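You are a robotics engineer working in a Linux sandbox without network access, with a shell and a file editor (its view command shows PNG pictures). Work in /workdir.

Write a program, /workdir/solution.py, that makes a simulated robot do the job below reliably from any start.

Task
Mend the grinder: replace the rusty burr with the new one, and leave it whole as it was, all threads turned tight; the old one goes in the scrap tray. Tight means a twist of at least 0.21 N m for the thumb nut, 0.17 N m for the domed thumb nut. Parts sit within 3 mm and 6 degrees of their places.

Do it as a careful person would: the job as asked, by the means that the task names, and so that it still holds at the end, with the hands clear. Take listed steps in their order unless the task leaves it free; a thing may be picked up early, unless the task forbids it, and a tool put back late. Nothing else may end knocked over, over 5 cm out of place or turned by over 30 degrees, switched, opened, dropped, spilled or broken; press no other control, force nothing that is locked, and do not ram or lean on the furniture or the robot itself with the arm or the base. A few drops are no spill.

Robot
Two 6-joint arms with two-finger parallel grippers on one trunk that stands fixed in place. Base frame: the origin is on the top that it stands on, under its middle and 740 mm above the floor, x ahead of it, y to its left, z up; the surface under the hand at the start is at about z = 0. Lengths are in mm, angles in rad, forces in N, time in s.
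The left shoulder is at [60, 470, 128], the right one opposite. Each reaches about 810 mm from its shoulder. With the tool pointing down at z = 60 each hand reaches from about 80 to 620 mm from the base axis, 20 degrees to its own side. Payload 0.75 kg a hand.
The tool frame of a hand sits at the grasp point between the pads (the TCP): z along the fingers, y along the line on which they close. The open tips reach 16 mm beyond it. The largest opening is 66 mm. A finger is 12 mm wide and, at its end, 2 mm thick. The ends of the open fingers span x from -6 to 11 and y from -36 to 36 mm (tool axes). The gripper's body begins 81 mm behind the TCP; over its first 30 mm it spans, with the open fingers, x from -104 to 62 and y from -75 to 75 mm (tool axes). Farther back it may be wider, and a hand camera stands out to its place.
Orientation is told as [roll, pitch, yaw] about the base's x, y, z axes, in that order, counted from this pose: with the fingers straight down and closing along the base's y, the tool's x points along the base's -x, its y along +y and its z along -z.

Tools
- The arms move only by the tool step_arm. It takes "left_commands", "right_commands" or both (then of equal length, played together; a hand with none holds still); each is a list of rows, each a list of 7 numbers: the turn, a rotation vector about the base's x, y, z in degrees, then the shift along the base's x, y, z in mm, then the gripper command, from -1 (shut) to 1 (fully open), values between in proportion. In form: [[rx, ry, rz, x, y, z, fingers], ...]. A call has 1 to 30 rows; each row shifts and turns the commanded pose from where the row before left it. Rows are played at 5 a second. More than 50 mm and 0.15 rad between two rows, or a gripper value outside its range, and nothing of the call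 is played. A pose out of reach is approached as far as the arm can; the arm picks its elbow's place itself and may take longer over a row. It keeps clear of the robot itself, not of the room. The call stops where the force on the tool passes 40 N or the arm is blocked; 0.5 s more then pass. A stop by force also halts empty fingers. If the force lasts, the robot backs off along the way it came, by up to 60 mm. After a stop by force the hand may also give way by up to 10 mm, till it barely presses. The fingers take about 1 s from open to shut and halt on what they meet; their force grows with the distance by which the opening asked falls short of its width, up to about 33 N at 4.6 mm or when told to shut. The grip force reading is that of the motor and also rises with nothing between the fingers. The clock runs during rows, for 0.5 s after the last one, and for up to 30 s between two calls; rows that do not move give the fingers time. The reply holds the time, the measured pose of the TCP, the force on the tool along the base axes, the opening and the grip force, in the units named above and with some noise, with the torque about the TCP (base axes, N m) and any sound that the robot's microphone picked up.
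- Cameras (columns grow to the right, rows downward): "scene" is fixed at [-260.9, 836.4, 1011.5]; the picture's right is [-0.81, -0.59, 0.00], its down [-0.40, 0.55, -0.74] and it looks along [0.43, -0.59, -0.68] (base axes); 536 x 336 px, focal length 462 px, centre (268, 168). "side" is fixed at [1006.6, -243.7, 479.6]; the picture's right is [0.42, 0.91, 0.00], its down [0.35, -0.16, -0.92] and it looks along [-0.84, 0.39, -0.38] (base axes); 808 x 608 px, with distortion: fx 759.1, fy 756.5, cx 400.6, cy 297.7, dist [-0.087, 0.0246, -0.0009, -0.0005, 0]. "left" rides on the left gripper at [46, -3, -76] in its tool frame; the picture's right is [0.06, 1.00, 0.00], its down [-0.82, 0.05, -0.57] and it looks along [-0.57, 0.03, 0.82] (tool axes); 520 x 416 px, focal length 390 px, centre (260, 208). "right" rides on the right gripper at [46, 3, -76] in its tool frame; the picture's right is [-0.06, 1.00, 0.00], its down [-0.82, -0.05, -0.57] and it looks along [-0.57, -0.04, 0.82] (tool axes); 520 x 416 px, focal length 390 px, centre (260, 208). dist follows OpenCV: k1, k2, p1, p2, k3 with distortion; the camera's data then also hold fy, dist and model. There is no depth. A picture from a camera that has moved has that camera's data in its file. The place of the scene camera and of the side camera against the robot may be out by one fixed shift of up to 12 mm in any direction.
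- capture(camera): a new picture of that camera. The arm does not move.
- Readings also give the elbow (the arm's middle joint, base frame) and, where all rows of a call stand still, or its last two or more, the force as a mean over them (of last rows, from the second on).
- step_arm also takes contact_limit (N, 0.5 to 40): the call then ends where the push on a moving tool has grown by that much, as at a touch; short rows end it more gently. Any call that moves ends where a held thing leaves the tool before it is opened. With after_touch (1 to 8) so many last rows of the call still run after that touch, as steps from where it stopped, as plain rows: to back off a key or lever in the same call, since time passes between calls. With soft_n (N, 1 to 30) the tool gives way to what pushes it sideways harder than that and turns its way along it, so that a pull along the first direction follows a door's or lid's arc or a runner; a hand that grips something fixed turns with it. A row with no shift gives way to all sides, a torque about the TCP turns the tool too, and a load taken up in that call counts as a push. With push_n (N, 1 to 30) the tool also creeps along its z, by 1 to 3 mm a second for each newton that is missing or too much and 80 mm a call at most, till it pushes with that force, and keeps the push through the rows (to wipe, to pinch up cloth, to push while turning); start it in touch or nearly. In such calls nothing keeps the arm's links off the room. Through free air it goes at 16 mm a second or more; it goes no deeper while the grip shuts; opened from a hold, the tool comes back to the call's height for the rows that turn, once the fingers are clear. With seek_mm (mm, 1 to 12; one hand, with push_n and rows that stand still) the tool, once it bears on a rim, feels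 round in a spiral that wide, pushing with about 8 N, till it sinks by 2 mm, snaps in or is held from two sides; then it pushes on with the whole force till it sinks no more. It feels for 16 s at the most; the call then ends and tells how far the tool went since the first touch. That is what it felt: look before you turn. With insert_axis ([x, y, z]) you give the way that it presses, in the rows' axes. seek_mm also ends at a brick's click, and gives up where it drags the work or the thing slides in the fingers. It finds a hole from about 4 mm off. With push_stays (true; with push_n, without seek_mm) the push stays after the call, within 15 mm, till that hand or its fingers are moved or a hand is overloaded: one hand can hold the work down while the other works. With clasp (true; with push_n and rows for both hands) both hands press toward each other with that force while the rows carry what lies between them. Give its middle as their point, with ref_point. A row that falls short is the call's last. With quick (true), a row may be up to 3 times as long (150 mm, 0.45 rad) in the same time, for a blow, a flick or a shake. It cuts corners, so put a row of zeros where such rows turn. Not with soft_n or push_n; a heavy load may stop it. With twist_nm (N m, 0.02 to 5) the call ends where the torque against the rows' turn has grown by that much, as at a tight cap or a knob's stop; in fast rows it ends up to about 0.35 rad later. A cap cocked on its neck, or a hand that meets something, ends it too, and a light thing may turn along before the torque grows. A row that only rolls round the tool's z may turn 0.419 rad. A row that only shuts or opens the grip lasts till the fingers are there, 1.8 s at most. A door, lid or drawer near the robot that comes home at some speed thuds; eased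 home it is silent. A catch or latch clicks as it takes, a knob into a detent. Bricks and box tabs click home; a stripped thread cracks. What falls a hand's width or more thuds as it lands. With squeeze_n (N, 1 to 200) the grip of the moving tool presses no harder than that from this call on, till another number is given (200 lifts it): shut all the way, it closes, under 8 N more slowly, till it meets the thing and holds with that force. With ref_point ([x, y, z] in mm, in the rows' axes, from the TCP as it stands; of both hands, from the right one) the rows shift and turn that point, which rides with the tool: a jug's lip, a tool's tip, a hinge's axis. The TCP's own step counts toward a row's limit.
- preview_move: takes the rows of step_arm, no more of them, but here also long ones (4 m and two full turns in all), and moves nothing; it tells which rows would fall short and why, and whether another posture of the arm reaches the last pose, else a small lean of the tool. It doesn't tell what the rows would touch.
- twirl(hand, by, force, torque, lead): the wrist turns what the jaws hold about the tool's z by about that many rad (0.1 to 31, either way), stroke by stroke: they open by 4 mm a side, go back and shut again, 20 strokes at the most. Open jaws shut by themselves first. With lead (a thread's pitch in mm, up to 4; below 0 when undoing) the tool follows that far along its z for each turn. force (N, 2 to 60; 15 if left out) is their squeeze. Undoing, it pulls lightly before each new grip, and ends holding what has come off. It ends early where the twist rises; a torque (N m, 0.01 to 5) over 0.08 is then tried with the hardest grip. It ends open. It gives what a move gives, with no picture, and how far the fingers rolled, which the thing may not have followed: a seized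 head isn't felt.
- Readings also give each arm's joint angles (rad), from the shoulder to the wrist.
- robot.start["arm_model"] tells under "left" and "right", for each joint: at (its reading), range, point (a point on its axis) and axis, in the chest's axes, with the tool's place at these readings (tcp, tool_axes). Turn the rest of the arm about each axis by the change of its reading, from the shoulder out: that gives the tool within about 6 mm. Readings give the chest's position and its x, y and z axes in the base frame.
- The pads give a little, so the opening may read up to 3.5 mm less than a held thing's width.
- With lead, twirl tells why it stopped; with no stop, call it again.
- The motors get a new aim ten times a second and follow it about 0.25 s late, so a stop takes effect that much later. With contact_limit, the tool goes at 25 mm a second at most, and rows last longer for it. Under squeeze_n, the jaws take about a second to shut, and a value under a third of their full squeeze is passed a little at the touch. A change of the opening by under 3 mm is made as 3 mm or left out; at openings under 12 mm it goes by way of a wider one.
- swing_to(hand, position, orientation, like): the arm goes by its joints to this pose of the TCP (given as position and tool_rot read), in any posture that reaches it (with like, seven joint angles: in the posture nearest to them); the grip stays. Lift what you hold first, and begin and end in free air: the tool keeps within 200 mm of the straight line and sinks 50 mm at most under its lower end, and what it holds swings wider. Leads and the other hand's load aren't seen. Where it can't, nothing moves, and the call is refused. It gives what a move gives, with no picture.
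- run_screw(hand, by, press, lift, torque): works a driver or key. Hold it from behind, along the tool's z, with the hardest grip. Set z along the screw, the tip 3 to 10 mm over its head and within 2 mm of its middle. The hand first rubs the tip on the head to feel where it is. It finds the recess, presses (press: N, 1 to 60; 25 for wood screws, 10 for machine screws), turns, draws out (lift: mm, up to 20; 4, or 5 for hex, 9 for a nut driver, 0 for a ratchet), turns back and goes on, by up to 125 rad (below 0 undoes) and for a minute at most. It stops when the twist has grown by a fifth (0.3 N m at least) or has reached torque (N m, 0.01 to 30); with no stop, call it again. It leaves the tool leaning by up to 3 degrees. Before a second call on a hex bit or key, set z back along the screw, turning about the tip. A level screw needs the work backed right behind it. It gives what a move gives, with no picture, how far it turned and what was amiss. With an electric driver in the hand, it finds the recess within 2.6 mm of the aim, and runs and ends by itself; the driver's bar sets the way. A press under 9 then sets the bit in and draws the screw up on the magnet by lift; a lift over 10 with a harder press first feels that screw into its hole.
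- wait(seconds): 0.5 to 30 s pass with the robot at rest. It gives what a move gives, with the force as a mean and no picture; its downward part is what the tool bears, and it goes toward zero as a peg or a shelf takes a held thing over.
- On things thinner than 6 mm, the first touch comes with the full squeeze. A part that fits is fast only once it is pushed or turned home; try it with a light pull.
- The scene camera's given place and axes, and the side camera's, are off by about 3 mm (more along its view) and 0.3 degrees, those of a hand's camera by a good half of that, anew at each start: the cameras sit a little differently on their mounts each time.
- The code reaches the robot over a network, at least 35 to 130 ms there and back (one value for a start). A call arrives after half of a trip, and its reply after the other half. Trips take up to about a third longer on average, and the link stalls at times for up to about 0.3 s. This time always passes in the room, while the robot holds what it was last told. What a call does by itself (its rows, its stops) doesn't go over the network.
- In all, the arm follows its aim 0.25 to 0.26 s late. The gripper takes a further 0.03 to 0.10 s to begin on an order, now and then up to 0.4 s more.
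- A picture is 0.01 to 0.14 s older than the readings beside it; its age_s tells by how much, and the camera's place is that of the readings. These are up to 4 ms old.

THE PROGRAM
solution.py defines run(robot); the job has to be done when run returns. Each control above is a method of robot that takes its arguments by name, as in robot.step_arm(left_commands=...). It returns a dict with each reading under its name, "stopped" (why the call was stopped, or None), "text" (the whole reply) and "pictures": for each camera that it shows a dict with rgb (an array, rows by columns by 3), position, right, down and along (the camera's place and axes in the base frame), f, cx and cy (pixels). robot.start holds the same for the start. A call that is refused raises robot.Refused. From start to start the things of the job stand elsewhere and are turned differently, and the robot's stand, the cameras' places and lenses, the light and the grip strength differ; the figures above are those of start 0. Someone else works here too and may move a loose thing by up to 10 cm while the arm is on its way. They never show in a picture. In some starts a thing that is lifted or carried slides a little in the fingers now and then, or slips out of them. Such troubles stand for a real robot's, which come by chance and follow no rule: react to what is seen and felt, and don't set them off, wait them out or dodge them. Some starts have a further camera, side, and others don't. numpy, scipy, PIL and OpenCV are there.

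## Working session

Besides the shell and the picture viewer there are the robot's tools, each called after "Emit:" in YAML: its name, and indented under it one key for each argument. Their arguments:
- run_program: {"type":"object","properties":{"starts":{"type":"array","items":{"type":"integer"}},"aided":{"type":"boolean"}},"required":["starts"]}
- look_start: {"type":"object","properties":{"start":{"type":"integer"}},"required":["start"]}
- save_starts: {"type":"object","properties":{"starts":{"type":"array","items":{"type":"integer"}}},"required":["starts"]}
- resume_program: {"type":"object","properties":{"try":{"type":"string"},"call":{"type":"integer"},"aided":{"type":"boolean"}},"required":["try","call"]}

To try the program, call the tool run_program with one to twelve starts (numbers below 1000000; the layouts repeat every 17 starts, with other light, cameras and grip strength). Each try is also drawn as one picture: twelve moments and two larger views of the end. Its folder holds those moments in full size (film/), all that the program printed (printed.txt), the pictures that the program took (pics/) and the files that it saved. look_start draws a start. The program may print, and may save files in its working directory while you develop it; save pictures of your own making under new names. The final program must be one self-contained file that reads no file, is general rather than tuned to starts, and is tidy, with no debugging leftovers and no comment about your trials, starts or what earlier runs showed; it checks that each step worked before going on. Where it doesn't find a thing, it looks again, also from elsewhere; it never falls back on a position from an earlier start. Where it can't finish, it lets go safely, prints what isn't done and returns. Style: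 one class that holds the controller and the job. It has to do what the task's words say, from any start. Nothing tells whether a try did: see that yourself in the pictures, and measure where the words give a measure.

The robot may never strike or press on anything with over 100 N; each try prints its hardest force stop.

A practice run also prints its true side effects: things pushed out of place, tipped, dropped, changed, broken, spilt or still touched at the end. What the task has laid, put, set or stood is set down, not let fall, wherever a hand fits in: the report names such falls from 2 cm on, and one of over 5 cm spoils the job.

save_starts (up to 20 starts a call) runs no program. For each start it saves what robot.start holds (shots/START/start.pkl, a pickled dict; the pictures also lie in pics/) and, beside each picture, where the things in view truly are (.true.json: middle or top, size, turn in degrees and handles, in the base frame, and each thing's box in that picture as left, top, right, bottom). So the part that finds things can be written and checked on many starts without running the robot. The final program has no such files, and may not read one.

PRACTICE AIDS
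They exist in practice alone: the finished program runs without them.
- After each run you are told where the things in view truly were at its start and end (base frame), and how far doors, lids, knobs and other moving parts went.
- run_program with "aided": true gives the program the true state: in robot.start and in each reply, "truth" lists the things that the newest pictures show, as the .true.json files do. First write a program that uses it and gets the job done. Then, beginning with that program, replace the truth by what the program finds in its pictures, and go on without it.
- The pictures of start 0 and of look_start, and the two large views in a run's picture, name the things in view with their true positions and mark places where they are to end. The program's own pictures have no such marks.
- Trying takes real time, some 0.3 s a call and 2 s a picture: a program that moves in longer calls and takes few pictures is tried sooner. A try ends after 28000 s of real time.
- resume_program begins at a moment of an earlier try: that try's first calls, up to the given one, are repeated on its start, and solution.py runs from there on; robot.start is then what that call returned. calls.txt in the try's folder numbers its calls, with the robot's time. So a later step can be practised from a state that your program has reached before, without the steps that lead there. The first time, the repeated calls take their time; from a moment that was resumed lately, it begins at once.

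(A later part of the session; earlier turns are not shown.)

```bash
cd /workdir && cat p2_shapes.py p4_pics.py p7_find.py p8_plan.py
```

```text
# ---------------------------------------------------------------------------- shapes

# How the inner side of an edge differs from its outer side, as (lightness, warmth of colour).
ANY, LIGHT, DARK, WARM, COLD = range(5)
CONTRAST = np.array([(0, 0), (1, 0), (-1, 0), (0, 1), (0, -1)], float)


def line(start, end, outward, contrast=ANY):
    return "line", contrast, np.array(start, float), np.array(end, float), np.array(outward, float)


def skylines(lines):
    """Level lines that show only where the face below them is turned away."""
    return [("skyline", *edge[1:]) for edge in lines]


def circle(radius, z, contrast=ANY, x=0, y=0):
    """A level circle; a negative radius is the rim of a hole."""
    return "circle", contrast, np.array([x, y, z], float), radius


def outline(profile, contrast=ANY, x=0, y=0):
    """The outline and sharp rims of a round body, from its (radius, z) profile, bottom first."""
    return "outline", contrast, np.array([x, y, 0.0]), np.array(profile, float)


def rectangle(half_x, half_y, z, contrast=ANY, side=1):
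    corners = [(-half_x, -half_y, z), (half_x, -half_y, z), (half_x, half_y, z), (-half_x, half_y, z)]
    return [line(corners[i], corners[(i + 1) % 4], side * heading((i - 1) * np.pi / 2), contrast) for i in range(4)]


def block(half_x, half_y, low, high, x=0, y=0):
    return "block", np.array([x, y, (low + high) / 2]), np.array([half_x, half_y, (high - low) / 2])


def drum(radius, low, high, x=0, y=0):
    return "drum", np.array([x, y, (low + high) / 2]), np.array([radius, radius, (high - low) / 2])


def trace(edge, eye, step):
    """Points along an edge as seen from the eye, with its direction and outward side at each."""
    kind, _, at, *rest = edge
    if kind == "skyline" and (eye - at) @ rest[1] > 0.05 * eye[2]:
        return np.zeros((3, 0, 3))
    if kind in ("line", "skyline"):
        count = int(np.linalg.norm(rest[0] - at) / step) + 1
        points = at + np.outer((np.arange(count) + 0.5) / count, rest[0] - at)
        return points, np.tile(unit(rest[0] - at), (count, 1)), np.tile(rest[1], (count, 1))
    if kind == "circle":
        angles = np.linspace(0, 2 * np.pi, max(10, int(2 * np.pi * abs(rest[0]) / step)), endpoint=False)
        radial = np.stack([np.cos(angles), np.sin(angles), 0 * angles], 1)
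        return at + abs(rest[0]) * radial, radial[:, [1, 0, 2]] * (-1, 1, 0), np.sign(rest[0]) * radial
    profile, eye, pieces = rest[0], eye - at, []
    normals = unit(np.diff(profile, axis=0)[:, ::-1] * (1, -1))
    facing = (normals * ((0, eye[2]) - profile[:-1])).sum(1)
    for i, (out, up) in enumerate(normals):
        if abs(facing[i]) < abs(out) * np.hypot(*eye[:2]):
            for angle in bearing(eye) + np.arccos(-facing[i] / out / np.hypot(*eye[:2])) * np.array([-1, 1]):
                axes = np.array([heading(angle), UP])
                pieces.append(trace(line(*(at + profile[i:i + 2] @ axes), (out, up) @ axes), eye, step))
        if i:
            points, along, radial = trace(circle(*profile[i], ANY, *at[:2]), eye, step)
            below, above = (normals[k, 0] * (radial @ eye) + facing[k] > 0 for k in (i - 1, i))
            keep = (below ^ above) | (below & (normals[i - 1] @ normals[i] < 0.5))
            middle = normals[i - 1] + normals[i]
            pieces.append((points[keep], along[keep], middle[0] * radial[keep] + middle[1] * UP))
    return [np.concatenate(column) for column in zip(np.zeros((3, 0, 3)), *pieces)]


def hidden(solids, points, eye):
    """Which points have one of the solids between them and the eye."""
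    reach = np.linalg.norm(eye - points, axis=1)
    rays = unit(eye - points)
    rays[np.abs(rays) < 1e-9] = 1e-9
    blocked = np.zeros(len(points), bool)
    for kind, centre, half in solids:
        off = points - centre
        a, b = (-half - off) / rays, (half - off) / rays
        enter, leave = np.minimum(a, b).max(1), np.maximum(a, b).min(1)
        if kind == "drum":
            level, middle = (rays[:, :2] ** 2).sum(1), -(off * rays)[:, :2].sum(1)
            chord = np.sqrt(np.maximum(middle ** 2 - level * ((off[:, :2] ** 2).sum(1) - half[0] ** 2), 0))
            enter, leave = np.maximum((middle - chord) / level, enter), np.minimum((middle + chord) / level, leave)
        blocked |= np.minimum(leave, reach) > np.maximum(enter, 0) + 0.3
    return blocked


def distance_to(solids, points):
    """Roughly how far each point lies outside the solids; below zero it is inside."""
    distance = np.full(len(points), np.inf)
    for kind, centre, half in solids:
        off = np.abs(points - centre)
        if kind == "drum":
            off[:, :2] = np.hypot(off[:, :1], off[:, 1:2])
        distance = np.minimum(distance, (off - half).max(1))
    return distance


def surface(solids, step=6.0):
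    """Points spread over the solids' surfaces."""
    clouds = [np.zeros((0, 3))]
    for kind, centre, half in solids:
        grid = np.stack(np.meshgrid(*[np.linspace(-1, 1, int(2 * h / step) + 2) for h in half]), -1).reshape(-1, 3)
        grid = grid[np.abs(grid).max(1) > 0.999]
        if kind == "drum":
            grid[:, :2] = unit(grid[:, :2]) * np.abs(grid[:, :2]).max(1, keepdims=True)
        clouds.append(centre + grid * half)
    return np.concatenate(clouds)


def make_shape(edges=(), solids=(), period=0.0, rests=(frame(),), **grip):
    """Edges to see a thing by, solids that it fills, the turn that leaves it the same, and how it can lie."""
    cloud = surface(solids)
    middle = (cloud.min(0) + cloud.max(0)) / 2 if solids else np.zeros(3)
    return Record(edges=edges, solids=solids, cloud=cloud, middle=middle, period=period, rests=rests,
                  size=np.linalg.norm(cloud - middle, axis=1).max(initial=0), **grip)


def finger_edges(opening):
    """The straight outlines of both fingers, in the tool's frame."""
    edges = []
    for side in (-1, 1):
        def spot(x, out, z):
            return x, side * (opening / 2 + out), z
        edges += [line(spot(-1.9, 0.2, 17.1), spot(-17.1, 4.45, -25), (-1, 0, 0)),
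                  line(spot(7.0, 0.2, 17.1), spot(-1.9, 0.2, 17.1), (0, -side, 0)),
                  line(spot(8.2, 1.6, 17.1), spot(13.5, 13.9, -10), (1, 0, 0))]
    return edges


def distance_to_hand(points, least, most):
    """How far points, in the tool's frame, lie outside the hand at openings from least to most.

    The fingers are taken as stouter than they are, the more so the farther from their tips.
    """
    x, y, up = points[:, 0], np.abs(points[:, 1]), FINGER_TIP - points[:, 2]
    fingers = np.max([y - most / 2 - 2 - 0.46 * up, least / 2 - y, x - 8.2 - 0.25 * up, -1.9 - 0.4 * up - x, -up, up - 100], 0)
    return np.minimum(fingers, distance_to(PALM, points))


FINGER_TIP = 17.0
PAD = 12.5
PALM = [block(88, 92, -200, -76, x=-21), block(24, 30, -110, -61, x=44)]
PALM_POINTS = surface(PALM, 60)

# ---------------------------------------------------------------------------- pictures

WIDEST_SLIDE = 64
LIKELY = 0.2


def develop(picture):
    """A picture as lightness and warmth of colour, whose steps a colour cast leaves alone."""
    rgb = picture["rgb"].astype(np.float32)
    layers = np.dstack([0.25 * np.sqrt(rgb.mean(2) + 4), np.log((rgb[..., 0] + 14) / (rgb[..., 2] + 14))])
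    return Record(rgb=rgb, layers=cv2.GaussianBlur(layers, (0, 0), 0.8), f=picture["f"],
                  centre=np.array([picture["cx"], picture["cy"]]) - 0.5, size=np.array(rgb.shape[1::-1]),
                  maps={}, hits={}, unexplained=np.ones(rgb.shape[:2], np.float32))


def project(view, camera, points):
    local = carry(inverse(camera), points)
    return view.f * local[..., :2] / np.maximum(local[..., 2:], 1e-3) + view.centre


def sample(image, pixels):
    pixels = pixels.astype(np.float32)
    return cv2.remap(image, pixels[..., 0], pixels[..., 1], cv2.INTER_LINEAR, borderMode=cv2.BORDER_REPLICATE)


def step_strength(steps, contrast):
    """Size of steps in (lightness, warmth), and whether they have the expected sense."""
    size = np.hypot(steps[..., 0], steps[..., 1])
    return size, ((steps * contrast).sum(-1) >= 0.25 * size * np.abs(contrast).sum(-1))


def crossings(view, seen, reach):
    """Offset and strength of the picture's edges along the normal through each model point."""
    offsets = np.arange(-reach - 2, reach + 3)
    pixels = seen.pixels[:, None] + offsets[:, None] * seen.normals[:, None]
    sideways = 1.5 * seen.normals[:, None, ::-1] * (-1, 1)
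    profile = sum(sample(view.layers, pixels + k * sideways) for k in (-1, 0, 1)) / 3
    size, right_sense = step_strength(profile[:, :-2] - profile[:, 2:], CONTRAST[seen.contrast][:, None])
    before, here, after = size[:, :-2], size[:, 1:-1], size[:, 2:]
    peak = (here >= before) & (here > after) & right_sense[:, 1:-1]
    fraction = np.clip(0.5 * (before - after) / np.minimum(before - 2 * here + after, -1e-6), -0.5, 0.5)
    return offsets[2:-2] + fraction, np.where(peak, np.clip((here - 0.03) / 0.15, 0, 1), 0)


def edge_map(view, direction, contrast):
    """How well each pixel's surroundings show an edge facing one of 16 directions."""
    if (direction, contrast) not in view.maps:
        if "slopes" not in view.maps:
            view.maps["slopes"] = [cv2.Sobel(view.layers, cv2.CV_32F, *order) / 4 for order in ((1, 0), (0, 1))]
        across, down = view.maps["slopes"]
        c, s = heading(direction * np.pi / 8)[:2].astype(np.float32)
        size, right_sense = step_strength(-c * across - s * down, CONTRAST[contrast].astype(np.float32))
        purity = size ** 2 / ((across ** 2 + down ** 2).sum(2) + 1e-6)
        score = np.clip((size - 0.04) / 0.15, 0, 1) * purity ** 4 * right_sense * view.unexplained
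        score = cv2.GaussianBlur(cv2.dilate(score, np.ones((3, 3), np.uint8)), (0, 0), 1.0)
        view.maps[direction, contrast] = np.pad(score - cv2.blur(score, (25, 25)) / 2, WIDEST_SLIDE)
    return view.maps[direction, contrast]


def slide(view, seen, reach):
    """The shift in pixels at which the model points lie best on edges, and their summed score."""
    total = np.zeros((reach + 1, reach + 1), np.float32)
    directions = np.round(bearing(seen.normals.T) * 8 / np.pi).astype(int) % 16
    for (u, v), direction, contrast in zip(np.round(seen.pixels).astype(int) + WIDEST_SLIDE - reach, directions, seen.contrast):
        total += edge_map(view, direction, contrast)[v:v + 2 * reach + 1:2, u:u + 2 * reach + 1:2]
    row, column = np.unravel_index(total.argmax(), total.shape)
    return 2.0 * np.array([column, row]) - reach, total[row, column]


def support(view, name):
    """The share of a thing's edges that the picture bears out."""
    hits = view.hits.get(name, np.zeros(0))
    return hits.sum() / (len(hits) + 4)


def missing(view, name):
    """Whether a thing should be plain to see in the picture, and isn't."""
    return len(view.hits.get(name, ())) >= 30 and support(view, name) < 0.4


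def slip(size):
    """Covariance of a thing that may have slid between the pads by about so much, in the tool's axes."""
    return np.diag((size * np.r_[0.8, 0.2, 0.8, np.radians([0.3, 1.5, 0.3])]) ** 2)


    # ------------------------------------------------------------------------ finding things

    def inside_board(self, places):
        """How far these places lie within the board's edge."""
        if not self.things["board"].known:
            return np.zeros(np.shape(places)[:-1])
        return (BOARD_HALF - np.abs(carry(inverse(self.where("board")), places)[..., :2])).min(-1)

    def ground(self, places, beyond=0.0):
        return np.where(self.inside_board(places) > -3, BOARD_TOP, beyond)

    def seat(self, name):
        return self.where("body") @ PARTS[name].seat

    def above_seat(self, name):
        return self.where(name)[2, 3] - self.seat(name)[2, 3]

    def pin_height(self, name):
        return PARTS[name].pin_top - PARTS[name].seat[2, 3]

    def on_pin(self, name):
        """Whether a part is on the shaft or on its stud, at whatever height."""
        pose = self.where(name)
        return (apart(pose[:3, 3], self.seat(name)[:3, 3]) < 0.22 * PARTS[name].shape.width and tilt_of(pose) < 0.35
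                and -4 < self.above_seat(name) < self.pin_height(name) + 2)

    def view_of(self, spot, distance, side=0.0):
        """Look at a spot with the nearer hand from about this far, turned so much to one side."""
        hand, cloud = self.nearer_hand(spot), self.obstacles()
        for more, turned in product((0, 40, 80, 130), (side, side / 2, 0, 0.8, -0.8, 2.3, -2.3)):
            back = frame(TOOL_DOWN, (46 - 0.36 * (distance + more), 0, 0.93 * (distance + more) - 76))
            pose = self.within_reach(hand, upright(*spot, self.azimuth(hand, spot) + turned) @ back, spot)
            if self.strain(hand, pose) < np.inf and self.can_pass(hand, pose, cloud):
                self.travel(hand, pose, None if self.held(hand) else FULL_OPENING)
                return self.look(hand)
        return None

    def hiding_places(self, name):
        """Spots on the board and the table, and for a dropped part on the grinder, close enough to miss nothing."""
        spots = np.array(list(product(np.arange(140, 501, 60), np.arange(-420, 541, 60), [LID_TOP])))
        if name != "body":
            spots[:, 2] = self.ground(spots)
        if name in self.handled:
            tops = [(x, y, 0) for x, y in product((-60, 0, 60), (-30, 30))] + [(0, 0, 20), (0, 0, 40), (0, 0, 62)]
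            spots = np.vstack([carry(self.where("body"), tops + [(x, 0, 24) for x in STUDS]), spots])
        return spots

    def guesses(self, name, spots, fine=False):
        """Poses to try: each way that a thing can lie, at each of the spots."""
        shape, poses, step = self.things[name].shape, [], np.radians(5 if fine else 10)
        if name == "body":
            half = np.pi if self.things["crank"].on == "body" else np.pi / 2
            return [upright(*spot, yaw_of(self.where(name)) + angle) for spot in spots for angle in np.arange(-half, half, step)]
        rests = shape.rests if name in self.handled else shape.rests[:1]
        if fine and name in PARTS and not shape.period:
            rests = tipped(0, 15, 30, 50, 70, 90, 110, 135, 160, 180)[:6 if shape is SHAPES["nut"] else None]
        for rest in rests:
            lying = frame(place=-carry(rest, shape.middle) * (1, 1, 0) - (carry(rest, shape.cloud)[:, 2].min() - 0.3) * UP) @ rest
            if shape.period:
                yaws = np.arange(0, shape.period, step)
            else:
                yaws = [0] if abs(rest[2, 2]) > 0.99 else np.arange(0, 2 * np.pi, np.radians(22.5 if fine else 36))
            poses += [upright(*spot, yaw) @ lying for spot in spots for yaw in yaws]
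        return poses

    def can_lie(self, name, pose):
        """Whether there is room for a thing at this pose, and something under it."""
        shape = self.things[name].shape
        points, middle = carry(pose, shape.cloud), carry(pose, shape.middle)
        for other in set(self.known()) - set(self.family(name)):
            if (distance_to(self.things[other].shape.solids, carry(inverse(self.where(other)), points)) < -1).mean() > 0.2:
                return False
        if name in PARTS and points[:, 2].min() > 45:
            return (np.abs(carry(inverse(self.where("body")), middle)[:2]) < (92, 64)).all()
        return 100 < middle[0] < 530

    def likely_poses(self, view, name, spots, fine=False):
        """Where a thing could be near these spots, going by the edges that no known thing accounts for; best first."""
        for u, v in self.edges_in(view, self.known(), 2).pixels if self.known() else ():
            cv2.circle(view.unexplained, (round(u), round(v)), 2, 0, -1)
        view.maps = {}
        found = self.match(view, name, self.guesses(name, spots, fine), 44)
        found = self.match(view, name, [guess.pose for guess in found[:60]], 6)
        return [guess for guess in found if guess.score > LIKELY and self.can_lie(name, guess.pose)]

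    def search(self, name, around, within=np.inf, sides=(0, 1.1, -1.1)):
        """Look for a thing, nearest to a place first and then from other sides; returns whether it is found."""
        self.forget(name)
        for side in sides:
            spots, refuted = self.hiding_places(name), []
            spots = spots[np.argsort(apart(spots, around))][np.sort(apart(spots, around)) < within]
            while len(spots):
                view, covered, found = self.view_of(spots[0], 320, side), np.zeros(len(spots), bool), []
                if view:
                    eye = self.where(view.hand + " camera")[:3, 3]
                    covered = self.in_sight(view, spots + 12 * UP, 30) & (np.linalg.norm(spots - eye, axis=1) < 450)
                    found = self.likely_poses(view, name, spots[covered])
                covered[0] = True
                spots, most = spots[~covered], len(refuted) + 3
                for guess in found:
                    middle = carry(guess.pose, self.things[name].shape.middle)
                    if (side or guess.score > LIKELY + 0.07) and len(refuted) < most and all(apart(middle, at) > 30 for at in refuted):
                        if self.examine(name, guess.pose):
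                            return True
                        refuted.append(middle)
        return False

    def examine(self, name, pose):
        """Look at a guess closely from three sides; if it holds, the thing is known from then on."""
        shape = self.things[name].shape
        middle, distance = carry(pose, shape.middle), 160 + shape.size
        view = self.view_of(middle, distance)
        foot = np.append(middle[:2], carry(pose, shape.cloud)[:, 2].min() - 0.3 if name in PARTS else pose[2, 3])
        found = self.likely_poses(view, name, [foot], fine=True) if view else []
        if not found:
            return False
        self.enter(name, None, found[0].pose, spread(4, 5, 9, 6) if name in PARTS else spread(4, 0, 0, 4))
        for member in self.family(name):
            self.things[member].known = True
        self.fit(view, self.family(name), widest=6)
        views = [view] + [self.view_of(self.middle(name), distance, side) for side in (0.9, -0.9)]
        hits = np.concatenate([view.hits.get(member, ()) for view in views if view for member in self.family(name)])
        if hits.sum() < 0.55 * (len(hits) + 10) or not self.can_lie(name, self.where(name)):
            self.forget(name)
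            return False
        if name in PARTS:
            self.bed_down(name)
        return True

    def bed_down(self, name):
        """A part that seems to stand on the board or the table, or to be on its pin, is taken to."""
        pose = self.where(name)
        if self.on_pin(name):
            self.hand_over(name, "body", spread(1, 1.5, 3, 2))
        elif tilt_of(pose) < 0.17 and abs(pose[2, 3] - self.ground(pose[:3, 3])) < 5:
            self.enter(name, None, upright(*pose[:2, 3], self.ground(pose[:3, 3]), yaw_of(pose)), spread(1.5, 0.3, 0.7, 2))

    def locate(self, name, around=None):
        """See to it that the place of a thing is known."""
        if not self.things[name].known and not self.search(name, self.middle(name) if around is None else around):
            raise Setback(f"can't find the {name}")

    def find_board(self):
        """Find the board by the rim at one of its ends."""
        poses = [upright(x, y, BOARD_TOP, yaw) for x, y, yaw in
                 product((280, 330, 380), range(-150, 201, 50), np.radians(np.arange(-96, -83, 1.5)))]
        for y, side in product((400, -340), (0.7, -0.3)):
            view = self.view_of(np.array([330.0, y, BOARD_TOP]), 380, side * np.sign(y))
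            found = self.match(view, "board", [guess.pose for guess in self.match(view, "board", poses, 36)[:20]], 8)
            if found:
                self.enter("board", None, found[0].pose, spread(6, 0, 0, 1.5))
                self.fit(view, ["board"])
                slot = self.things["board"].slot
                if support(view, "board") > 0.6 and self.covariance[slot, slot].diagonal()[:2].max() < 5.5 ** 2:
                    return
                self.forget("board")
        raise Setback("can't find the board")

    # ------------------------------------------------------------------------ keeping clear

    def obstacles(self, *but):
        """Points all over the known things that no hand holds."""
        names = [name for name in self.known() if name not in but and self.things[name].on not in HANDS]
        return np.vstack([MAST] + [carry(self.where(name), self.things[name].shape.cloud) for name in names])

    def headroom(self, points, beyond=0.0):
        """How far the points stay above the ground, and in front of the leaflet that leans behind the board."""
        behind = self.where("board")[0, 3] + BOARD_HALF[1] + 10 if self.things["board"].known else 480
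        return min((points[:, 2] - self.ground(points, beyond)).min(), (behind + 0.4 * points[:, 2] - points[:, 0]).min())

    def has_room(self, tool, cloud, least, most, margin, above=0.5, beyond=0.0):
        """Whether the hand, at openings from least to most, keeps a margin from the points and stays above the ground."""
        tips = [(x, side * (most / 2 + 2), FINGER_TIP) for x, side in product((-1.9, 8.2), (-1, 1))]
        return (self.headroom(carry(tool, np.vstack([tips, PALM_POINTS])), beyond) > above
                and distance_to_hand(carry(inverse(tool), cloud), least, most).min() > margin)

    def can_pass(self, hand, tool, cloud):
        """Whether the hand and its load may travel through this pose; unknown ground is given a wide berth."""
        name = self.held(hand)
        if name:
            pose, shape = tool @ self.things[name].pose, self.things[name].shape
            if self.headroom(carry(pose, shape.cloud)) < 16 or distance_to(shape.solids, carry(inverse(pose), cloud)).min() < 13:
                return False
        beyond = 110 if abs(tool[1, 3]) > 300 else BOARD_TOP
        return (self.has_room(tool, cloud, 0, self.things[name].shape.width if name else FULL_OPENING, 13, 16, beyond)
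                and (self.things["body"].known or tool[2, 3] > 225))

    def fly(self, hand, goal, opening=None):
        """Go to a true pose over whatever is in the way; a load is carried no higher than it has to be."""
        start, cloud = self.where(hand), self.obstacles()
        way = np.array([start] + self.path(hand, start, goal, 28))
        if self.held(hand):
            way[1:-1, 2, 3] = way[:, 2, 3].min()
        heights = np.array([pose[2, 3] + next((up for up in range(0, 300, 10) if self.can_pass(
            hand, self.within_reach(hand, raised(pose, up)), cloud)), 300) for pose in way])
        lifted = np.pad(np.where(heights > way[:, 2, 3], heights, 0), 1)
        heights = np.max([heights, lifted[:-2], lifted[2:]], 0)
        heights = np.minimum(np.maximum.accumulate(heights), np.maximum.accumulate(heights[::-1])[::-1])
        way = [self.within_reach(hand, pose) for pose in raised(way, heights - way[:, 2, 3])]
        self.move(hand, *way, goal, opening=opening)

    def go_home(self, hand):
        if not self.arms[hand].idle:
            self.fly(hand, frame(TOOL_DOWN, self.arms[hand].shoulder * (1, 0.92, 0) + (220, 0, 290)))
            self.arms[hand].idle = True

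    def travel(self, hand, goal, opening=None):
        """Go to a true pose, with the other hand out of the way."""
        self.go_home(HANDS[hand == "left"])
        self.fly(hand, goal, opening)

    # ------------------------------------------------------------------------ choosing grips and places

    def rise(self, name):
        """How far a part has to go straight up to be free."""
        return self.pin_height(name) + 5 - self.above_seat(name) if self.on_pin(name) else 20

    def grips(self, name):
        """Tool poses, in a part's own frame, at which the pads can close on it."""
        part, pose = PARTS[name], self.where(name)
        spins = np.arange(4) * np.pi / 2 if name == "crank" else np.arange(24) * np.pi / 12 + bearing(pose[2])
        spins = np.array([upright(0, 0, 0, spin) for spin in spins if abs(pose[2, :3] @ heading(spin + np.pi / 2)) < 0.26])
        hold = frame(TOOL_DOWN) @ frame(place=(0 if part.tight else -3, 0, -PAD))
        leans = np.array([raised(pitched(-lean), part.shape.pad + 4.6 * abs(np.sin(lean)) * np.cos(lean)) @ hold
                          for lean in np.radians(np.arange(-180, 180, 5))])
        return (spins.reshape(-1, 1, 4, 4) @ leans).reshape(-1, 4, 4)

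    def corridor(self, hand, tools, rise):
        """The strain of taking these tool poses and going straight up from them."""
        return np.maximum(self.strain(hand, tools), self.strain(hand, raised(tools, rise)))

    def can_grip(self, name, pose, grip, rise, cloud, margin):
        """Whether the hand has room to open round a part at this pose, and to go up from it."""
        shape = PARTS[name].shape
        return (distance_to_hand(carry(inverse(grip), shape.cloud), shape.opening, shape.opening).min() > 0.5
                and all(self.has_room(raised(pose @ grip, up), cloud, shape.width, shape.opening, margin) for up in (0, rise / 3, rise)))

    def its_seat(self, name):
        """A target: poses for the part with a price for each, and what else a placing there has to meet."""
        part = PARTS[name]
        places = [self.seat(name) @ upright(0, 0, 0, yaw) for yaw in np.arange(0, 6.2, part.shape.period or np.pi / 12)]
        return Record(places=np.array(places), price=np.zeros(len(places)), rise=self.pin_height(name) + (2 if part.tight else 5),
                      tilt=0, lean=0.1 if part.tight else 0.46, margin=0.5, spacing=None, on="body")

    def the_tray(self):
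        places = [self.where("tray") @ upright(0, 0, TRAY_FLOOR, yaw) for yaw in np.arange(24) * np.pi / 12]
        return Record(places=np.array(places), price=np.zeros(24), rise=30, tilt=0, lean=0.6, margin=2, spacing=None, on="tray")

    def aside(self, name, tilt=0, toward=None):
        """Free places on the board: near the grinder, or handy for the arm that is to go on toward a place."""
        spots = carry(self.where("board"), list(product(range(-350, 351, 20), range(-110, 111, 20), [0])))
        taken = cKDTree(np.vstack([self.obstacles(name), *self.keep_off])[:, :2])
        from_grinder = apart(spots, self.where("body")[:3, 3])
        free = (taken.query(spots[:, :2])[0] > PARTS[name].shape.width / 2 + 30) & (from_grinder > 135)
        spots, price = spots[free], from_grinder[free] / 80
        if toward is not None:
            price += (np.maximum(apart(spots, self.arms[self.nearer_hand(toward)].shoulder) - 530, 0) / 20) ** 2
        places = np.array([upright(*spot) for spot in spots])[:, None] @ [upright(0, 0, 0, yaw) for yaw in np.arange(12) * np.pi / 6]
        return Record(places=places.reshape(-1, 4, 4), price=np.repeat(price, 12), rise=30, tilt=tilt, lean=np.pi,
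                      margin=10, spacing=26, on=None)

    def placement(self, hand, name, grip, target, cloud, limit=np.inf):
        """The easiest pose at the target for a part in this grip, with its cost, if one costs less than the limit."""
        shape, poses, lean = PARTS[name].shape, target.places, np.pi - tilt_of(grip)
        if lean > target.lean:
            return None
        if target.tilt:
            spin = yaw_of(grip)
            lying = pitched(np.copysign(target.tilt, grip[:3, 2] @ heading(spin))) @ upright(0, 0, 0, -spin)
            poses = poses @ raised(lying, -carry(lying, shape.cloud)[:, 2].min())
        costs = self.corridor(hand, poses @ grip, target.rise) + target.price
        for i in np.argsort(costs)[:300]:
            if costs[i] >= limit:
                break
            if target.spacing and (self.inside_board(carry(poses[i], shape.cloud)).min() < 16 or distance_to(
                    shape.solids, carry(inverse(poses[i]), np.vstack([cloud, *self.keep_off]))).min() < target.spacing):
                continue
            if self.can_grip(name, poses[i], grip, target.rise, cloud, target.margin):
                return Record(pose=poses[i], cost=costs[i])
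        return None

    def plan(self, name, target):
        """The hand and the grip that bring a part from where it lies to a target most easily, if any do."""
        pose, grips, rise, cloud = self.where(name), self.grips(name), self.rise(name), self.obstacles(name)
        options = [(cost, hand, grip) for hand in HANDS for cost, grip in zip(self.corridor(hand, pose @ grips, rise), grips)]
        best, plan, placings = np.inf, None, 0
        for cost, hand, grip in sorted(options, key=lambda option: option[0]):
            if cost + target.price.min() >= best or placings > (8 if target.spacing else 200):
                break
            if self.can_grip(name, pose, grip, rise, cloud, 0.5):
                cost += 0 if self.on_pin(name) or self.can_grip(name, pose, grip, rise, cloud, 5) else 3
                found = self.placement(hand, name, grip, target, cloud, best - cost)
                if found:
                    best, plan = cost + found.cost, (hand, grip)
                placings += plan is not None
        return plan
```

```bash
cd /workdir && cat dev/dbg.py dev/off.py dev/ed.py dev/fake.py e.sh l.sh m.sh solution.py; ls runs | head -50; ls old
```

```text
import sys,pickle,os,time,glob,traceback,shutil
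for k in ('OMP_NUM_THREADS','OPENBLAS_NUM_THREADS','MKL_NUM_THREADS'): os.environ[k]='1'
sys.path.insert(0,'/workdir')
from core import *
import core
cv2.setNumThreads(1)
np.set_printoptions(precision=2,suppress=True,linewidth=200)
TRUE={'body':'spice grinder body','new burr':'new burr','rusty burr':'rusty burr','ring':'grinding ring','hopper':'grinder hopper','crank':'grinder crank','first nut':'thumb nut','second nut':'thumb nut','domed nut':'domed thumb nut','tray':'scrap tray','board':'grey work board'}
def overlay(job,view,names=None,s=1.5,gamma=0.65):
    im=cv2.resize((255*(view.rgb[:,:,::-1]/255.)**gamma).astype(np.uint8),None,fx=s,fy=s,interpolation=cv2.INTER_CUBIC)
    names=names or job.known()
    if not names: return im
    seen=job.edges_in(view,names)
    if len(seen.points):
        off,st=crossings(view,seen,4); hit=(st*np.exp(-off**2/2)).sum(1)>0.25
        for p,k in zip(seen.pixels,hit): cv2.circle(im,tuple(int(round(a*16)) for a in (p+.5)*s-.5),13,(0,255,0) if k else (0,0,255),-1,cv2.LINE_AA,4)
    return im
def snapshot(job):
    return dict(reply={k:v for k,v in job.reply.items() if k not in('pictures','text','arm_model')},things={n:(t.on,t.pose.copy(),t.known) for n,t in job.things.items()},cov=job.covariance.astype(np.float32))
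def f1(v): return '['+' '.join('%.1f'%a for a in v)+']'
class Spy:
    def __init__(s,robot): s.r=robot; s.calls=0; s.truth=None; s.start=robot.start; s.Refused=robot.Refused; s.wait=0
    def call(s,name,**k):
        t=time.time(); s.calls+=1
        try: r=getattr(s.r,name)(**k)
        finally: s.wait+=time.time()-t
        if r.get('truth'): s.truth=r['truth']
        return r
    def step_arm(s,**k): s.last=k; return s.call('step_arm',**k)
    def capture(s,**k): return s.call('capture',**k)
class Halt(BaseException): pass
def brief(a):
    if isinstance(a,np.ndarray): return f1(a[:3,3]) if a.shape==(4,4) else f1(a) if a.ndim==1 else '..'
    if isinstance(a,float): return '%.2f'%a
    if isinstance(a,(str,int,bool,type(None))): return str(a)
    if isinstance(a,tuple): return '('+','.join(map(brief,a))+')'
    return '_'
def traced(name):
    def f(s,*a,**k):
        s.log('> %s(%s)'%(name,', '.join(map(brief,a)))); s.depth+=1
        try: r=getattr(GrinderRepair,name)(s,*a,**k)
        except Setback as e:
            s.flush()
            if not hasattr(e,'told'): e.told=1; s.log('!! SETBACK %s'%e)
            raise
        finally: s.depth-=1
        if r is not None and not isinstance(r,Record): s.log('< %s = %s'%(name,brief(r)))
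        return r
    return f
class Dev(GrinderRepair):
    limit=4500; until=None; most_setbacks=12
    def __init__(s,robot):
        s.n=0; s.depth=0; s.view=None; s.out=open('log.txt','w',buffering=1); s.t0=time.time(); s.done=0; s.setbacks=0
        for d in 'os': os.makedirs(d,exist_ok=True)
        shutil.copy('/workdir/core.py','core_used.py')
        robot=Spy(robot)
        if robot.start['clock']>1:
            key='%.1f_%.1f'%(robot.start['clock'],robot.start['left_position'][0]+robot.start['right_position'][1])
            p=sorted(glob.glob('/workdir/runs/*/ckpt_*_%s.pkl'%key))[0]; c=pickle.load(open(p,'rb'))
            super().__init__(Record(start=c['start'])); s.robot=robot; s.reply=robot.start; robot.start=c['start']; robot.calls=c['calls']
            for n,(on,pose,known) in c['things'].items(): t=s.things[n]; t.on,t.pose,t.known=on,pose,known
            s.covariance=c['cov'].astype(float)
            for h in HANDS: s.arms[h].__dict__.update(c['arms'][h].__dict__)
            s.__dict__.update(c['more']); s.resumed=True; print('resumed',p)
        else: super().__init__(robot); s.resumed=False
        pickle.dump(dict(robot.start),open('s/start.pkl','wb'))
    def log(s,t): s.out.write('%6.1f %s%s\n'%(s.reply['clock'],' '*s.depth,t))
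    def find_fingers(s,hand):
        if not s.resumed: super().find_fingers(hand)
    def as_view(s,hand,picture):
        s.flush()
        v=super().as_view(hand,picture); s.n+=1; v.n=s.n; v.rec=dict(n=s.n,hand=hand,picture=picture,before=snapshot(s),truth=s.robot.truth); s.view=v; v.depth=s.depth; return v
    def errors(s,v):
        out=[]
        for n,tn in TRUE.items():
            T=[t for t in v.rec['truth'] or () if t['name']==tn]
            if T and s.things[n].known and len(v.hits.get(n,()))>8 and (n=='body' or s.things[n].on!='body' or n==getattr(s,'focus',0) ) and n!='board':
                m=s.middle(n); t=min(T,key=lambda t:np.linalg.norm(t['centre']-m)); e=m-t['centre']
                if n=='body': e=s.where(n)[:3,3]-np.r_[t['centre'][:2],90]
                if n in('body',getattr(s,'focus',0)) or np.linalg.norm(e)>3:
                    per=s.things[n].shape.period
                    out.append('%s%s'%(n,f1(e))+(' y%.1f'%np.degrees(wrap(yaw_of(s.where(n))-np.radians(t['yaw']),per)) if per else '')+(' t%.0f/%.0f'%(np.degrees(tilt_of(s.where(n))),t.get('tilt',0)) if n!='body' else ''))
        return '  ERR '+'; '.join(out) if out else ''
    def flush(s):
        v,s.view=s.view,None
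        if v is None: return
        v.rec['after']=snapshot(s); pickle.dump(v.rec,open('s/%03d.pkl'%v.n,'wb'))
        im=overlay(s,v); cv2.putText(im,'%d %s t=%.0f'%(v.n,v.hand,s.reply['clock']),(5,18),0,0.6,(0,255,255),1); cv2.imwrite('o/%03d.jpg'%v.n,im,[1,90])
        e=gap(frame(),s.things[v.hand].pose)
        s.log('#%d %s arm%s%s '%(v.n,v.hand[0],f1(e[:3]),f1(np.degrees(e[3:])))+' '.join('%s:%d/%.2f'%(k.replace(' ','_'),len(a),support(v,k)) for k,a in v.hits.items() if len(a))+s.errors(v))
    def play(s,hand,poses=(),opening=None,rest=0,**k):
        s.flush()
        if s.reply['clock']>s.limit: raise Halt('time')
        try: return super().play(hand,poses,opening,rest,**k)
        finally:
            r=s.reply; w=s.where(hand)
            extra=[l[:150] for l in r['text'].split('\n') if l and not l.startswith(('left','right','chest','clock','stops so far'))]
            s.log('. %s%d %s y%.0f l%.0f F%s T%.2f w%.1f%s %s'%(hand[0],len(poses)+rest,f1(w[:3,3]),np.degrees(yaw_of(w)),180-np.degrees(tilt_of(w)),f1(r[hand+'_force']),r[hand+'_wrist_torque'][2],r[hand+'_grip_width'],' '+str({a:round(float(b),2) for a,b in k.items()}) if k else '',extra or ''))
    def match(s,view,name,poses,reach):
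        t=time.process_time(); r=super().match(view,name,poses,reach)
        s.log('match %s n=%d reach %d %.1fs: '%(name,len(poses),reach,time.process_time()-t)+' '.join('%.2f%s'%(g.score,f1(carry(g.pose,s.things[name].shape.middle))) for g in r[:3])); return r
    def plan(s,name,target):
        t=time.process_time(); r=super().plan(name,target)
        if r: w=s.where(name)@r[1]; s.log('plan %s %.1fs: %s yaw %.0f lean %.0f'%(name,time.process_time()-t,r[0],np.degrees(yaw_of(w)),180-np.degrees(tilt_of(w))))
        else: s.log('plan %s %.1fs: none'%(name,time.process_time()-t))
        return r
    def steps(s): return super().steps()[s.done:s.until]
    def recover(s):
        s.setbacks+=1
        if s.setbacks>s.most_setbacks: raise Halt('setbacks')
        return traced('recover')(s)
    def attempt(s,text,step,*a):
        s.flush(); s.focus=a[0] if a else None
        if s.robot.calls:
            if not text.startswith('withdraw'): s.play('left',rest=1) if not s.arms['left'].idle else s.play('right',rest=1) if not s.arms['right'].idle else None
            key='%.1f_%.1f'%(s.reply['clock'],s.reply['left_position'][0]+s.reply['right_position'][1])
            more={k:v for k,v in s.__dict__.items() if k in('keep_off','tightened','handled','done','n') or k in getattr(s,'KEEP',())}
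            pickle.dump(dict(snapshot(s),start=dict(s.robot.start),arms=s.arms,more=more,calls=s.robot.calls),open('ckpt_%02d_%s.pkl'%(s.done,key),'wb'))
        s.log('==== step %d call %d wall %.0f cpu %.0f: %s'%(s.done,s.robot.calls,time.time()-s.t0,time.process_time(),text))
        r=super().attempt(text,step,*a); s.done+=1
        return r
    def go(s):
        try: s.run()
        except Halt as e: print('HALT',e)
        except Exception: t=traceback.format_exc(); s.log(t); print('CRASH step',s.done,t[-500:])
        finally:
            s.flush(); t='END steps %d clock %.0f calls %d pics %d wall %.0f cpu %.0f'%(s.done,s.reply['clock'],s.robot.calls,s.n,time.time()-s.t0,time.process_time()); s.log(t); print(t)
for n in 'search examine view_of find_grinder find_board follow forget go_home travel approach take lift sink let_go set_down bring insert stroke_range unscrew screw_on tighten back_off put_away lower_away settle bed_down'.split():
    if hasattr(GrinderRepair,n): setattr(Dev,n,traced(n))
import sys,glob; sys.path.insert(0,'/workdir/dev')
from dbg import *
def folder(run): return sorted(glob.glob('/workdir/runs/%s'%run) or glob.glob('/workdir/runs/%s*'%run))[-1]
def record(run,n): return pickle.load(open(folder(run)+'/s/%03d.pkl'%n,'rb'))
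def restore(run,n,when='after',cls=GrinderRepair):
    st=pickle.load(open(folder(run)+'/s/start.pkl','rb')); r=record(run,n); snap=r[when]
    j=cls(Record(start=st)); j.reply=snap['reply']
    for name,(on,pose,known) in snap['things'].items():
        t=j.things[name]; t.on,t.pose,t.known=on,pose.copy(),known
    j.covariance=snap['cov'].astype(float)
    v=j.as_view(r['hand'],r['picture']); v.truth=r['truth']
    return j,v
def ray(j,v,uv,name):
    cam=inverse(j.where(name))@j.where(v.hand+' camera')
    return cam[:3,3],cam[:3,:3]@np.r_[(np.array(uv,float)-v.centre)/v.f,1]
def on_plane(j,v,uv,name,z):
    e,d=ray(j,v,uv,name); return e+d*(z-e[2])/d[2]
def zoom(j,v,names,centre,half,s):
    c=project(v,j.where(v.hand+' camera'),centre); x0,y0=np.clip(np.round(c-half).astype(int),0,v.size-2*np.array(half)*np.ones(2,int))
    hx,hy=np.array(half)*np.ones(2,int)
    im=cv2.resize((255*(v.rgb[y0:y0+2*hy,x0:x0+2*hx,::-1]/255.)**.65).astype(np.uint8),None,fx=s,fy=s,interpolation=cv2.INTER_CUBIC)
    if names:
        seen=j.edges_in(v,names,spacing=3.5)
        for p in seen.pixels: cv2.circle(im,tuple(int(round(a*16)) for a in (p-(x0,y0)+.5)*s-.5),14,(0,255,0),-1,cv2.LINE_AA,4)
    cv2.putText(im,'%d,%d'%(x0,y0),(4,16),0,.5,(0,255,255),1)
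    return im
def sheet(ims,c):
    H=max(i.shape[0] for i in ims); W=max(i.shape[1] for i in ims)
    ims=[np.pad(i,((0,H-i.shape[0]),(0,W-i.shape[1]),(0,0))) for i in ims]
    while len(ims)%c: ims.append(ims[0]*0)
    cv2.imwrite('/workdir/v/a.png',np.vstack([np.hstack(ims[r:r+c]) for r in range(0,len(ims),c)]))
def sub(f,a,b,n=1):
    f='/workdir/'+f; s=open(f).read(); assert s.count(a)>=1,(f,a); assert n==0 or s.count(a)==1,('many',f,a); open(f,'w').write(s.replace(a,b))
def between(f,a,b,new):
    f='/workdir/'+f; s=open(f).read(); i=s.index(a); k=s.index(b,i+1) if b else len(s); open(f,'w').write(s[:i]+new+s[k:])
# kinematic stand-in, to shake down planning and the flow of the job
import sys,json; sys.path.insert(0,'/workdir/dev')
from dbg import *
class Rf(Exception): pass
class Robot:
    Refused=Rf
    def __init__(s,n): s.start=pickle.load(open('/workdir/shots/%d/start.pkl'%n,'rb'))
    def step_arm(s,**k):
        j=s.j; h=[h for h in HANDS if h+'_commands' in k][0]; rows=np.array(k[h+'_commands']); r=dict(j.reply); r.pop('pictures',0)
        assert len(rows)<=30 and np.linalg.norm(rows[:,3:6],axis=1).max()<=50, ('row',np.linalg.norm(rows[:,3:6],axis=1).max())
        aim=j.arms[h].aim; r['stopped']=None; name=j.focus
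        for row in rows:
            t=np.radians(row[:3]); roll=np.linalg.norm(np.cross(t,aim[:3,2]))<1e-3
            assert np.linalg.norm(t)<=(0.419 if roll else 0.15),('turn',t)
            aim=nudged(aim,np.r_[row[3:6],t]); p=nudged(aim,-gap(aim,j.aim_for(h,aim)))
            j.reply=r
            q=j.joint_angles(h,p); a=np.zeros(7); a[JOINTS]=q; r[h+'_joint angles']=a
            if np.linalg.norm(gap(j.forward(h,q)[0],p)[:3])>8: j.log('IK MISS %s'%f1(gap(j.forward(h,q)[0],p)))
            cloud=j.obstacles(name); d=distance_to_hand(carry(inverse(p),cloud),r[h+'_grip_width'],r[h+'_grip_width']).min()
            if d<0: j.log('HIT %.1f %s'%(d,f1(p[:3,3])))
            if j.held(h) and not j.on_pin(name):
                pp=p@j.things[name].pose; d=distance_to(j.things[name].shape.solids,carry(inverse(pp),cloud)).min()
                if d<0 and apart(pp[:3,3],j.seat(name)[:3,3])>2: j.log('HIT load %.1f %s'%(d,f1(p[:3,3])))
        r[h+'_position']=p[:3,3]; r[h+'_tool_rot']=Rotation.from_matrix(p[:3,:3]@TOOL_DOWN.T).as_euler('xyz')
        r[h+'_grip_width']=(rows[-1,6]+1)*33 or PARTS[name].shape.width; r['clock']+=len(rows)*.2+.7; r[h+'_force']=[0,0,4]; r[h+'_wrist_torque']=[0,0,0]; r['text']=''
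        if j.held(h):
            pts=carry(j.where(name),j.things[name].shape.cloud); z=pts[:,2].min()
            if j.on_pin(name): pen=(6 if PARTS[name].tight else 0)-j.above_seat(name)
            else: pen=12+4*j.in_tray(name)-z
            if pen>0.3: r[h+'_force']=[0,0,20]; r[h+'_position']=p[:3,3]+pen*UP; j.arms[h].slack*=0
        elif name in PARTS and PARTS[name].tight and j.done>7 and j.above_seat(name)<.2 and rows[-1,6]==-1:
            r[h+'_wrist_torque']=[0,0,.4]
            if 'twist_nm' in k: r['stopped']='torque'
        return r
class Fake(Dev):
    def dead_band(s,hand): return np.zeros(6)
    def look(s,hand,*w): s.looks+=1; return Record(hits={})
    def find_fingers(s,h): pass
    def survey(s):
        tr={t['name']:t for t in s.truth}
        g=tr['spice grinder body']; b=tr['grey work board']; t=tr['scrap tray']; n=tr['new burr']
        s.enter('body',None,upright(*g['centre'][:2],LID_TOP,np.radians(g['yaw'])),spread())
        s.enter('board',None,upright(*b['centre'][:2],BOARD_TOP,np.radians(b['yaw'])),spread())
        s.enter('tray',None,upright(*t['centre'][:2],BOARD_TOP,np.radians(t['yaw'])),spread())
        R=frame(turn((0,-np.radians(n['tilt']),0)))
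        s.enter('new burr',None,frame(place=n['centre'])@R@frame(place=(0,0,-13)),spread())
        for n in ('rusty burr',*ABOVE_THE_BURR): s.enter(n,'body',PARTS[n].seat,spread())
        s.keep_off=[carry(s.where('new burr'),SHAPES['peg'].cloud)]
        for spot,d,side in ((s.middle('hopper'),260,0),(s.middle('new burr'),200,.9),(s.middle('tray'),250,-.9)): assert s.view_of(spot,d,side)
    def search(s,name,around,*a,**k):
        s.things[name].known=True; p=s.where(name)
        s.things[name].pose=upright(*p[:2,3],12,yaw_of(p)); return True
for n in map(int,sys.argv[1:]):
    d='/tmp/fake/%d'%n; os.makedirs(d,exist_ok=True); os.chdir(d)
    r=Robot(n); j=Fake(r); r.j=j; j.looks=0; j.most_setbacks=3; j.truth={t['name']:t for f in glob.glob('/workdir/shots/%d/pics/*.true.json'%n) for t in (lambda a:a if isinstance(a,list) else a['things'])(json.load(open(f)))}.values()
    print('---',n); j.go(); print('looks',j.looks,'hits',open('log.txt').read().count('HIT'),'ik',open('log.txt').read().count('IK MISS'))
#!/bin/bash
# e.sh run from to : moves and errors, compact
X="${X:-> travel|> go_home|> forget|> bed_down|> settle|stroke_range|> view_of}" W=900 /workdir/l.sh "$@" | sed -E 's/ +/ /g; s/ arm\[[^]]*\]\[[^]]*\]//; s/ (board|tray|peg):[0-9]+\/[0-9.]+//g; s/\{.squeeze_n.: ([0-9]+)[.0-9]*\}/sq\1/' | if [ -n "$K" ]; then python3 -c "
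import sys,re
k='$K'.split(',')
for l in sys.stdin:
    l=re.sub(r' ([a-z_]+):\d+/[\d.]+',lambda m:m.group(0) if m.group(1) in k else '',l.rstrip())
    if 'ERR' in l:
        a,b=l.split('ERR'); l=a+'E'+';'.join(x for x in b.split(';') if x.split('[')[0].strip().replace(' ','_') in k)
    print(l)"; else cat; fi | cut -c1-${C:-160}
#!/bin/bash
# l.sh run [from to] : log without plain moves
f=$(ls -d /workdir/runs/$1 | tail -1)/log.txt
awk -v a=${2:-0} -v b=${3:-99999} '$1+0>=a && $1+0<=b' $f | grep -vE "${X:-^ *[0-9.]+ +(\. |> travel|> go_home|> settle|> view_of|> forget|> bed_down)}" | cut -c1-${W:-200}
#!/bin/bash
# m.sh run cols scale n n n
cd /workdir; python3 - "$@" <<'P'
import sys,glob,cv2,numpy as np
d=sorted(glob.glob('runs/%s*'%sys.argv[1]))[-1]; c=int(sys.argv[2]); s=float(sys.argv[3])
ims=[cv2.resize(cv2.imread('%s/o/%03d.jpg'%(d,int(n))),None,fx=s,fy=s,interpolation=cv2.INTER_AREA) for n in sys.argv[4:]]
while len(ims)%c: ims.append(ims[0]*0)
cv2.imwrite('v/a.png',np.vstack([np.hstack(ims[r:r+c]) for r in range(0,len(ims),c)]))
P
import sys; sys.path.insert(0,'/workdir/dev')
from dbg import *
def run(robot):
    Dev.limit=2000; Dev.most_setbacks=3
    Dev(robot).go()
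002_start5
003_start5
004_start1
004_start13
004_start9
005_start13
006_start5
007_start13
007_start2
007_start5
007_start7
008_start0
008_start1
008_start13
008_start2
008_start5
008_start7
009_start11
009_start13
009_start2
009_start5
009_start7
010_start0
010_start1
010_start10
010_start11
010_start13
010_start14
010_start15
010_start2
010_start4
010_start5
010_start6
010_start9
011_start0
011_start1
011_start11
011_start13
011_start2
011_start5
core.py
dbg.py
off.py
p1_geom.py
p2_shapes.py
p3_models.py
p4_pics.py
p5_arm.py
p6_see.py
solution.py
```

```bash
cd /workdir && for r in runs/011*; do echo $r; grep -E "====|END" $r/log.txt | cut -c1-110; done; grep -l twirl runs/*/calls.txt; grep -lE "push_n|seek_mm|soft_n" runs/*/calls.txt; head -c 1500 runs/011_start0/calls.txt; du -sh runs; df -h . | tail -1
```

```text
runs/011_start0
   0.0 ==== step 0 call 0 wall 0 cpu 0: find the things
 100.7 ==== step 1 call 41 wall 119 cpu 20: take off the domed nut
 240.1 ==== step 2 call 125 wall 381 cpu 27: take off the crank
 288.0 ==== step 3 call 162 wall 466 cpu 30: take off the second nut
 456.7 ==== step 4 call 277 wall 823 cpu 33: take off the first nut
 676.7 ==== step 5 call 417 wall 1219 cpu 47: take off the hopper
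 685.1 END steps 5 clock 685 calls 420 pics 77 wall 1227 cpu 48
runs/011_start1
   0.0 ==== step 0 call 0 wall 0 cpu 1: find the things
 112.4 ==== step 1 call 45 wall 129 cpu 21: take off the domed nut
 711.7 ==== step 2 call 333 wall 871 cpu 71: take off the crank
 718.0 END steps 2 clock 718 calls 338 pics 117 wall 881 cpu 72
runs/011_start11
   0.0 ==== step 0 call 0 wall 0 cpu 0: find the things
  98.2 ==== step 1 call 42 wall 123 cpu 23: take off the domed nut
 221.5 ==== step 2 call 110 wall 358 cpu 27: take off the crank
 267.9 ==== step 3 call 151 wall 437 cpu 30: take off the second nut
 527.2 ==== step 4 call 325 wall 986 cpu 35: take off the first nut
 678.1 ==== step 5 call 425 wall 1300 cpu 39: take off the hopper
 723.7 ==== step 6 call 466 wall 1372 cpu 41: take off the ring
 774.5 ==== step 7 call 511 wall 1448 cpu 44: put the rusty burr in the tray
 840.2 ==== step 8 call 566 wall 1565 cpu 48: put on the new burr
1358.8 ==== step 9 call 1075 wall 3550 cpu 80: put on the ring
1483.7 ==== step 10 call 1190 wall 4626 cpu 89: put on the hopper
1486.9 END steps 10 clock 1487 calls 1192 pics 235 wall 4653 cpu 90
runs/011_start13
   0.0 ==== step 0 call 0 wall 0 cpu 0: find the things
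  81.5 ==== step 1 call 38 wall 104 cpu 18: take off the domed nut
 207.4 ==== step 2 call 116 wall 358 cpu 23: take off the crank
 307.3 ==== step 3 call 168 wall 493 cpu 36: take off the second nut
 561.1 ==== step 4 call 355 wall 998 cpu 40: take off the first nut
 729.9 ==== step 5 call 463 wall 1385 cpu 44: take off the hopper
 772.7 ==== step 6 call 501 wall 1453 cpu 47: take off the ring
 815.3 ==== step 7 call 538 wall 1519 cpu 49: put the rusty burr in the tray
 967.7 ==== step 8 call 661 wall 1776 cpu 58: put on the new burr
1079.4 ==== step 9 call 770 wall 2004 cpu 63: put on the ring
1556.7 ==== step 10 call 1218 wall 3597 cpu 129: put on the hopper
1741.4 ==== step 11 call 1406 wall 3984 cpu 138: put on the first nut
1782.4 END steps 11 clock 1782 calls 1443 pics 283 wall 4116 cpu 142
runs/011_start2
   0.0 ==== step 0 call 0 wall 1 cpu 0: find the things
  90.7 ==== step 1 call 39 wall 106 cpu 23: take off the domed nut
 291.7 ==== step 2 call 147 wall 423 cpu 37: take off the crank
 327.4 ==== step 3 call 180 wall 489 cpu 40: take off the second nut
 984.1 END steps 3 clock 984 calls 592 pics 146 wall 1378 cpu 82
runs/011_start5
   0.0 ==== step 0 call 0 wall 0 cpu 0: find the things
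  99.0 ==== step 1 call 41 wall 107 cpu 20: take off the domed nut
 239.7 ==== step 2 call 124 wall 368 cpu 25: take off the crank
 275.7 ==== step 3 call 156 wall 430 cpu 28: take off the second nut
 467.4 ==== step 4 call 292 wall 822 cpu 31: take off the first nut
 618.2 ==== step 5 call 399 wall 1138 cpu 35: take off the hopper
 669.1 ==== step 6 call 444 wall 1219 cpu 38: take off the ring
 720.0 ==== step 7 call 489 wall 1307 cpu 41: put the rusty burr in the tray
 779.2 ==== step 8 call 537 wall 1413 cpu 45: put on the new burr
 915.2 ==== step 9 call 671 wall 1784 cpu 52: put on the ring
 993.1 ==== step 10 call 746 wall 1918 cpu 56: put on the hopper
1435.5 ==== step 11 call 1191 wall 3170 cpu 84: put on the first nut
1538.3 END steps 11 clock 1538 calls 1260 pics 267 wall 3274 cpu 94
runs/005_start13/calls.txt
runs/007_start2/calls.txt
runs/007_start5/calls.txt
1 3.4 s step_arm
2 7.4 s step_arm
3 7.5 s capture
4 21.5 s step_arm
5 25.3 s step_arm
6 25.5 s capture
7 30.6 s step_arm
8 30.7 s capture
9 37.4 s step_arm
10 37.6 s capture
11 41.8 s step_arm
12 43.6 s step_arm
13 43.7 s capture
14 46.7 s step_arm
15 46.8 s capture
16 49.2 s step_arm
17 49.4 s capture
18 51.9 s step_arm
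19 52.0 s capture
20 55.3 s step_arm
21 55.4 s capture
22 62.2 s step_arm
23 62.3 s capture
24 65.0 s step_arm
25 65.1 s capture
26 67.7 s step_arm
27 67.8 s capture
28 70.9 s step_arm
29 71.0 s capture
30 77.8 s step_arm
31 77.9 s capture
32 82.7 s step_arm
33 85.3 s step_arm
34 85.4 s capture
35 89.4 s step_arm
36 89.5 s capture
37 92.7 s step_arm
38 92.8 s capture
39 99.6 s step_arm
40 99.7 s capture
41 100.7 s step_arm
42 104.4 s step_arm
43 104.5 s capture
44 105.9 s step_arm
45 107.0 s step_arm
46 107.1 s capture
47 108.7 s step_arm
48 108.8 s capture
49 110.3 s step_arm
50 111.3 s step_arm
51 112.3 s step_arm
52 113.3 s step_arm
53 113.5 s capture
54 114.7 s step_arm
55 115.8 s step_arm
56 119.5 s step_arm
57 123.3 s step_arm
58 123.4 s capture
59 124.7 s step_arm
60 125.7 s step_arm
61 126.7 s step_arm
62 127.7 s step_arm
63 128.8 s step_arm
64 129.8 s step_arm
65 130.6 s step_arm
66 131.8 s step_arm
67 135.4 s step_arm
68 139.3 s step_arm
69 139.4 s capture
70 141.0 s step_arm
71 144.6 s step_arm
72 148.4 s step_arm
73 148.6 s capture
74 149.8 s step_arm
75 150.6 s step_arm
76 152.1 s step_arm
77 155.7 s step_arm
78 159.5 s step_arm
79 159.6 s captur2.7G	runs
/dev/vda        252G  5.1G   77G   7% /
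```

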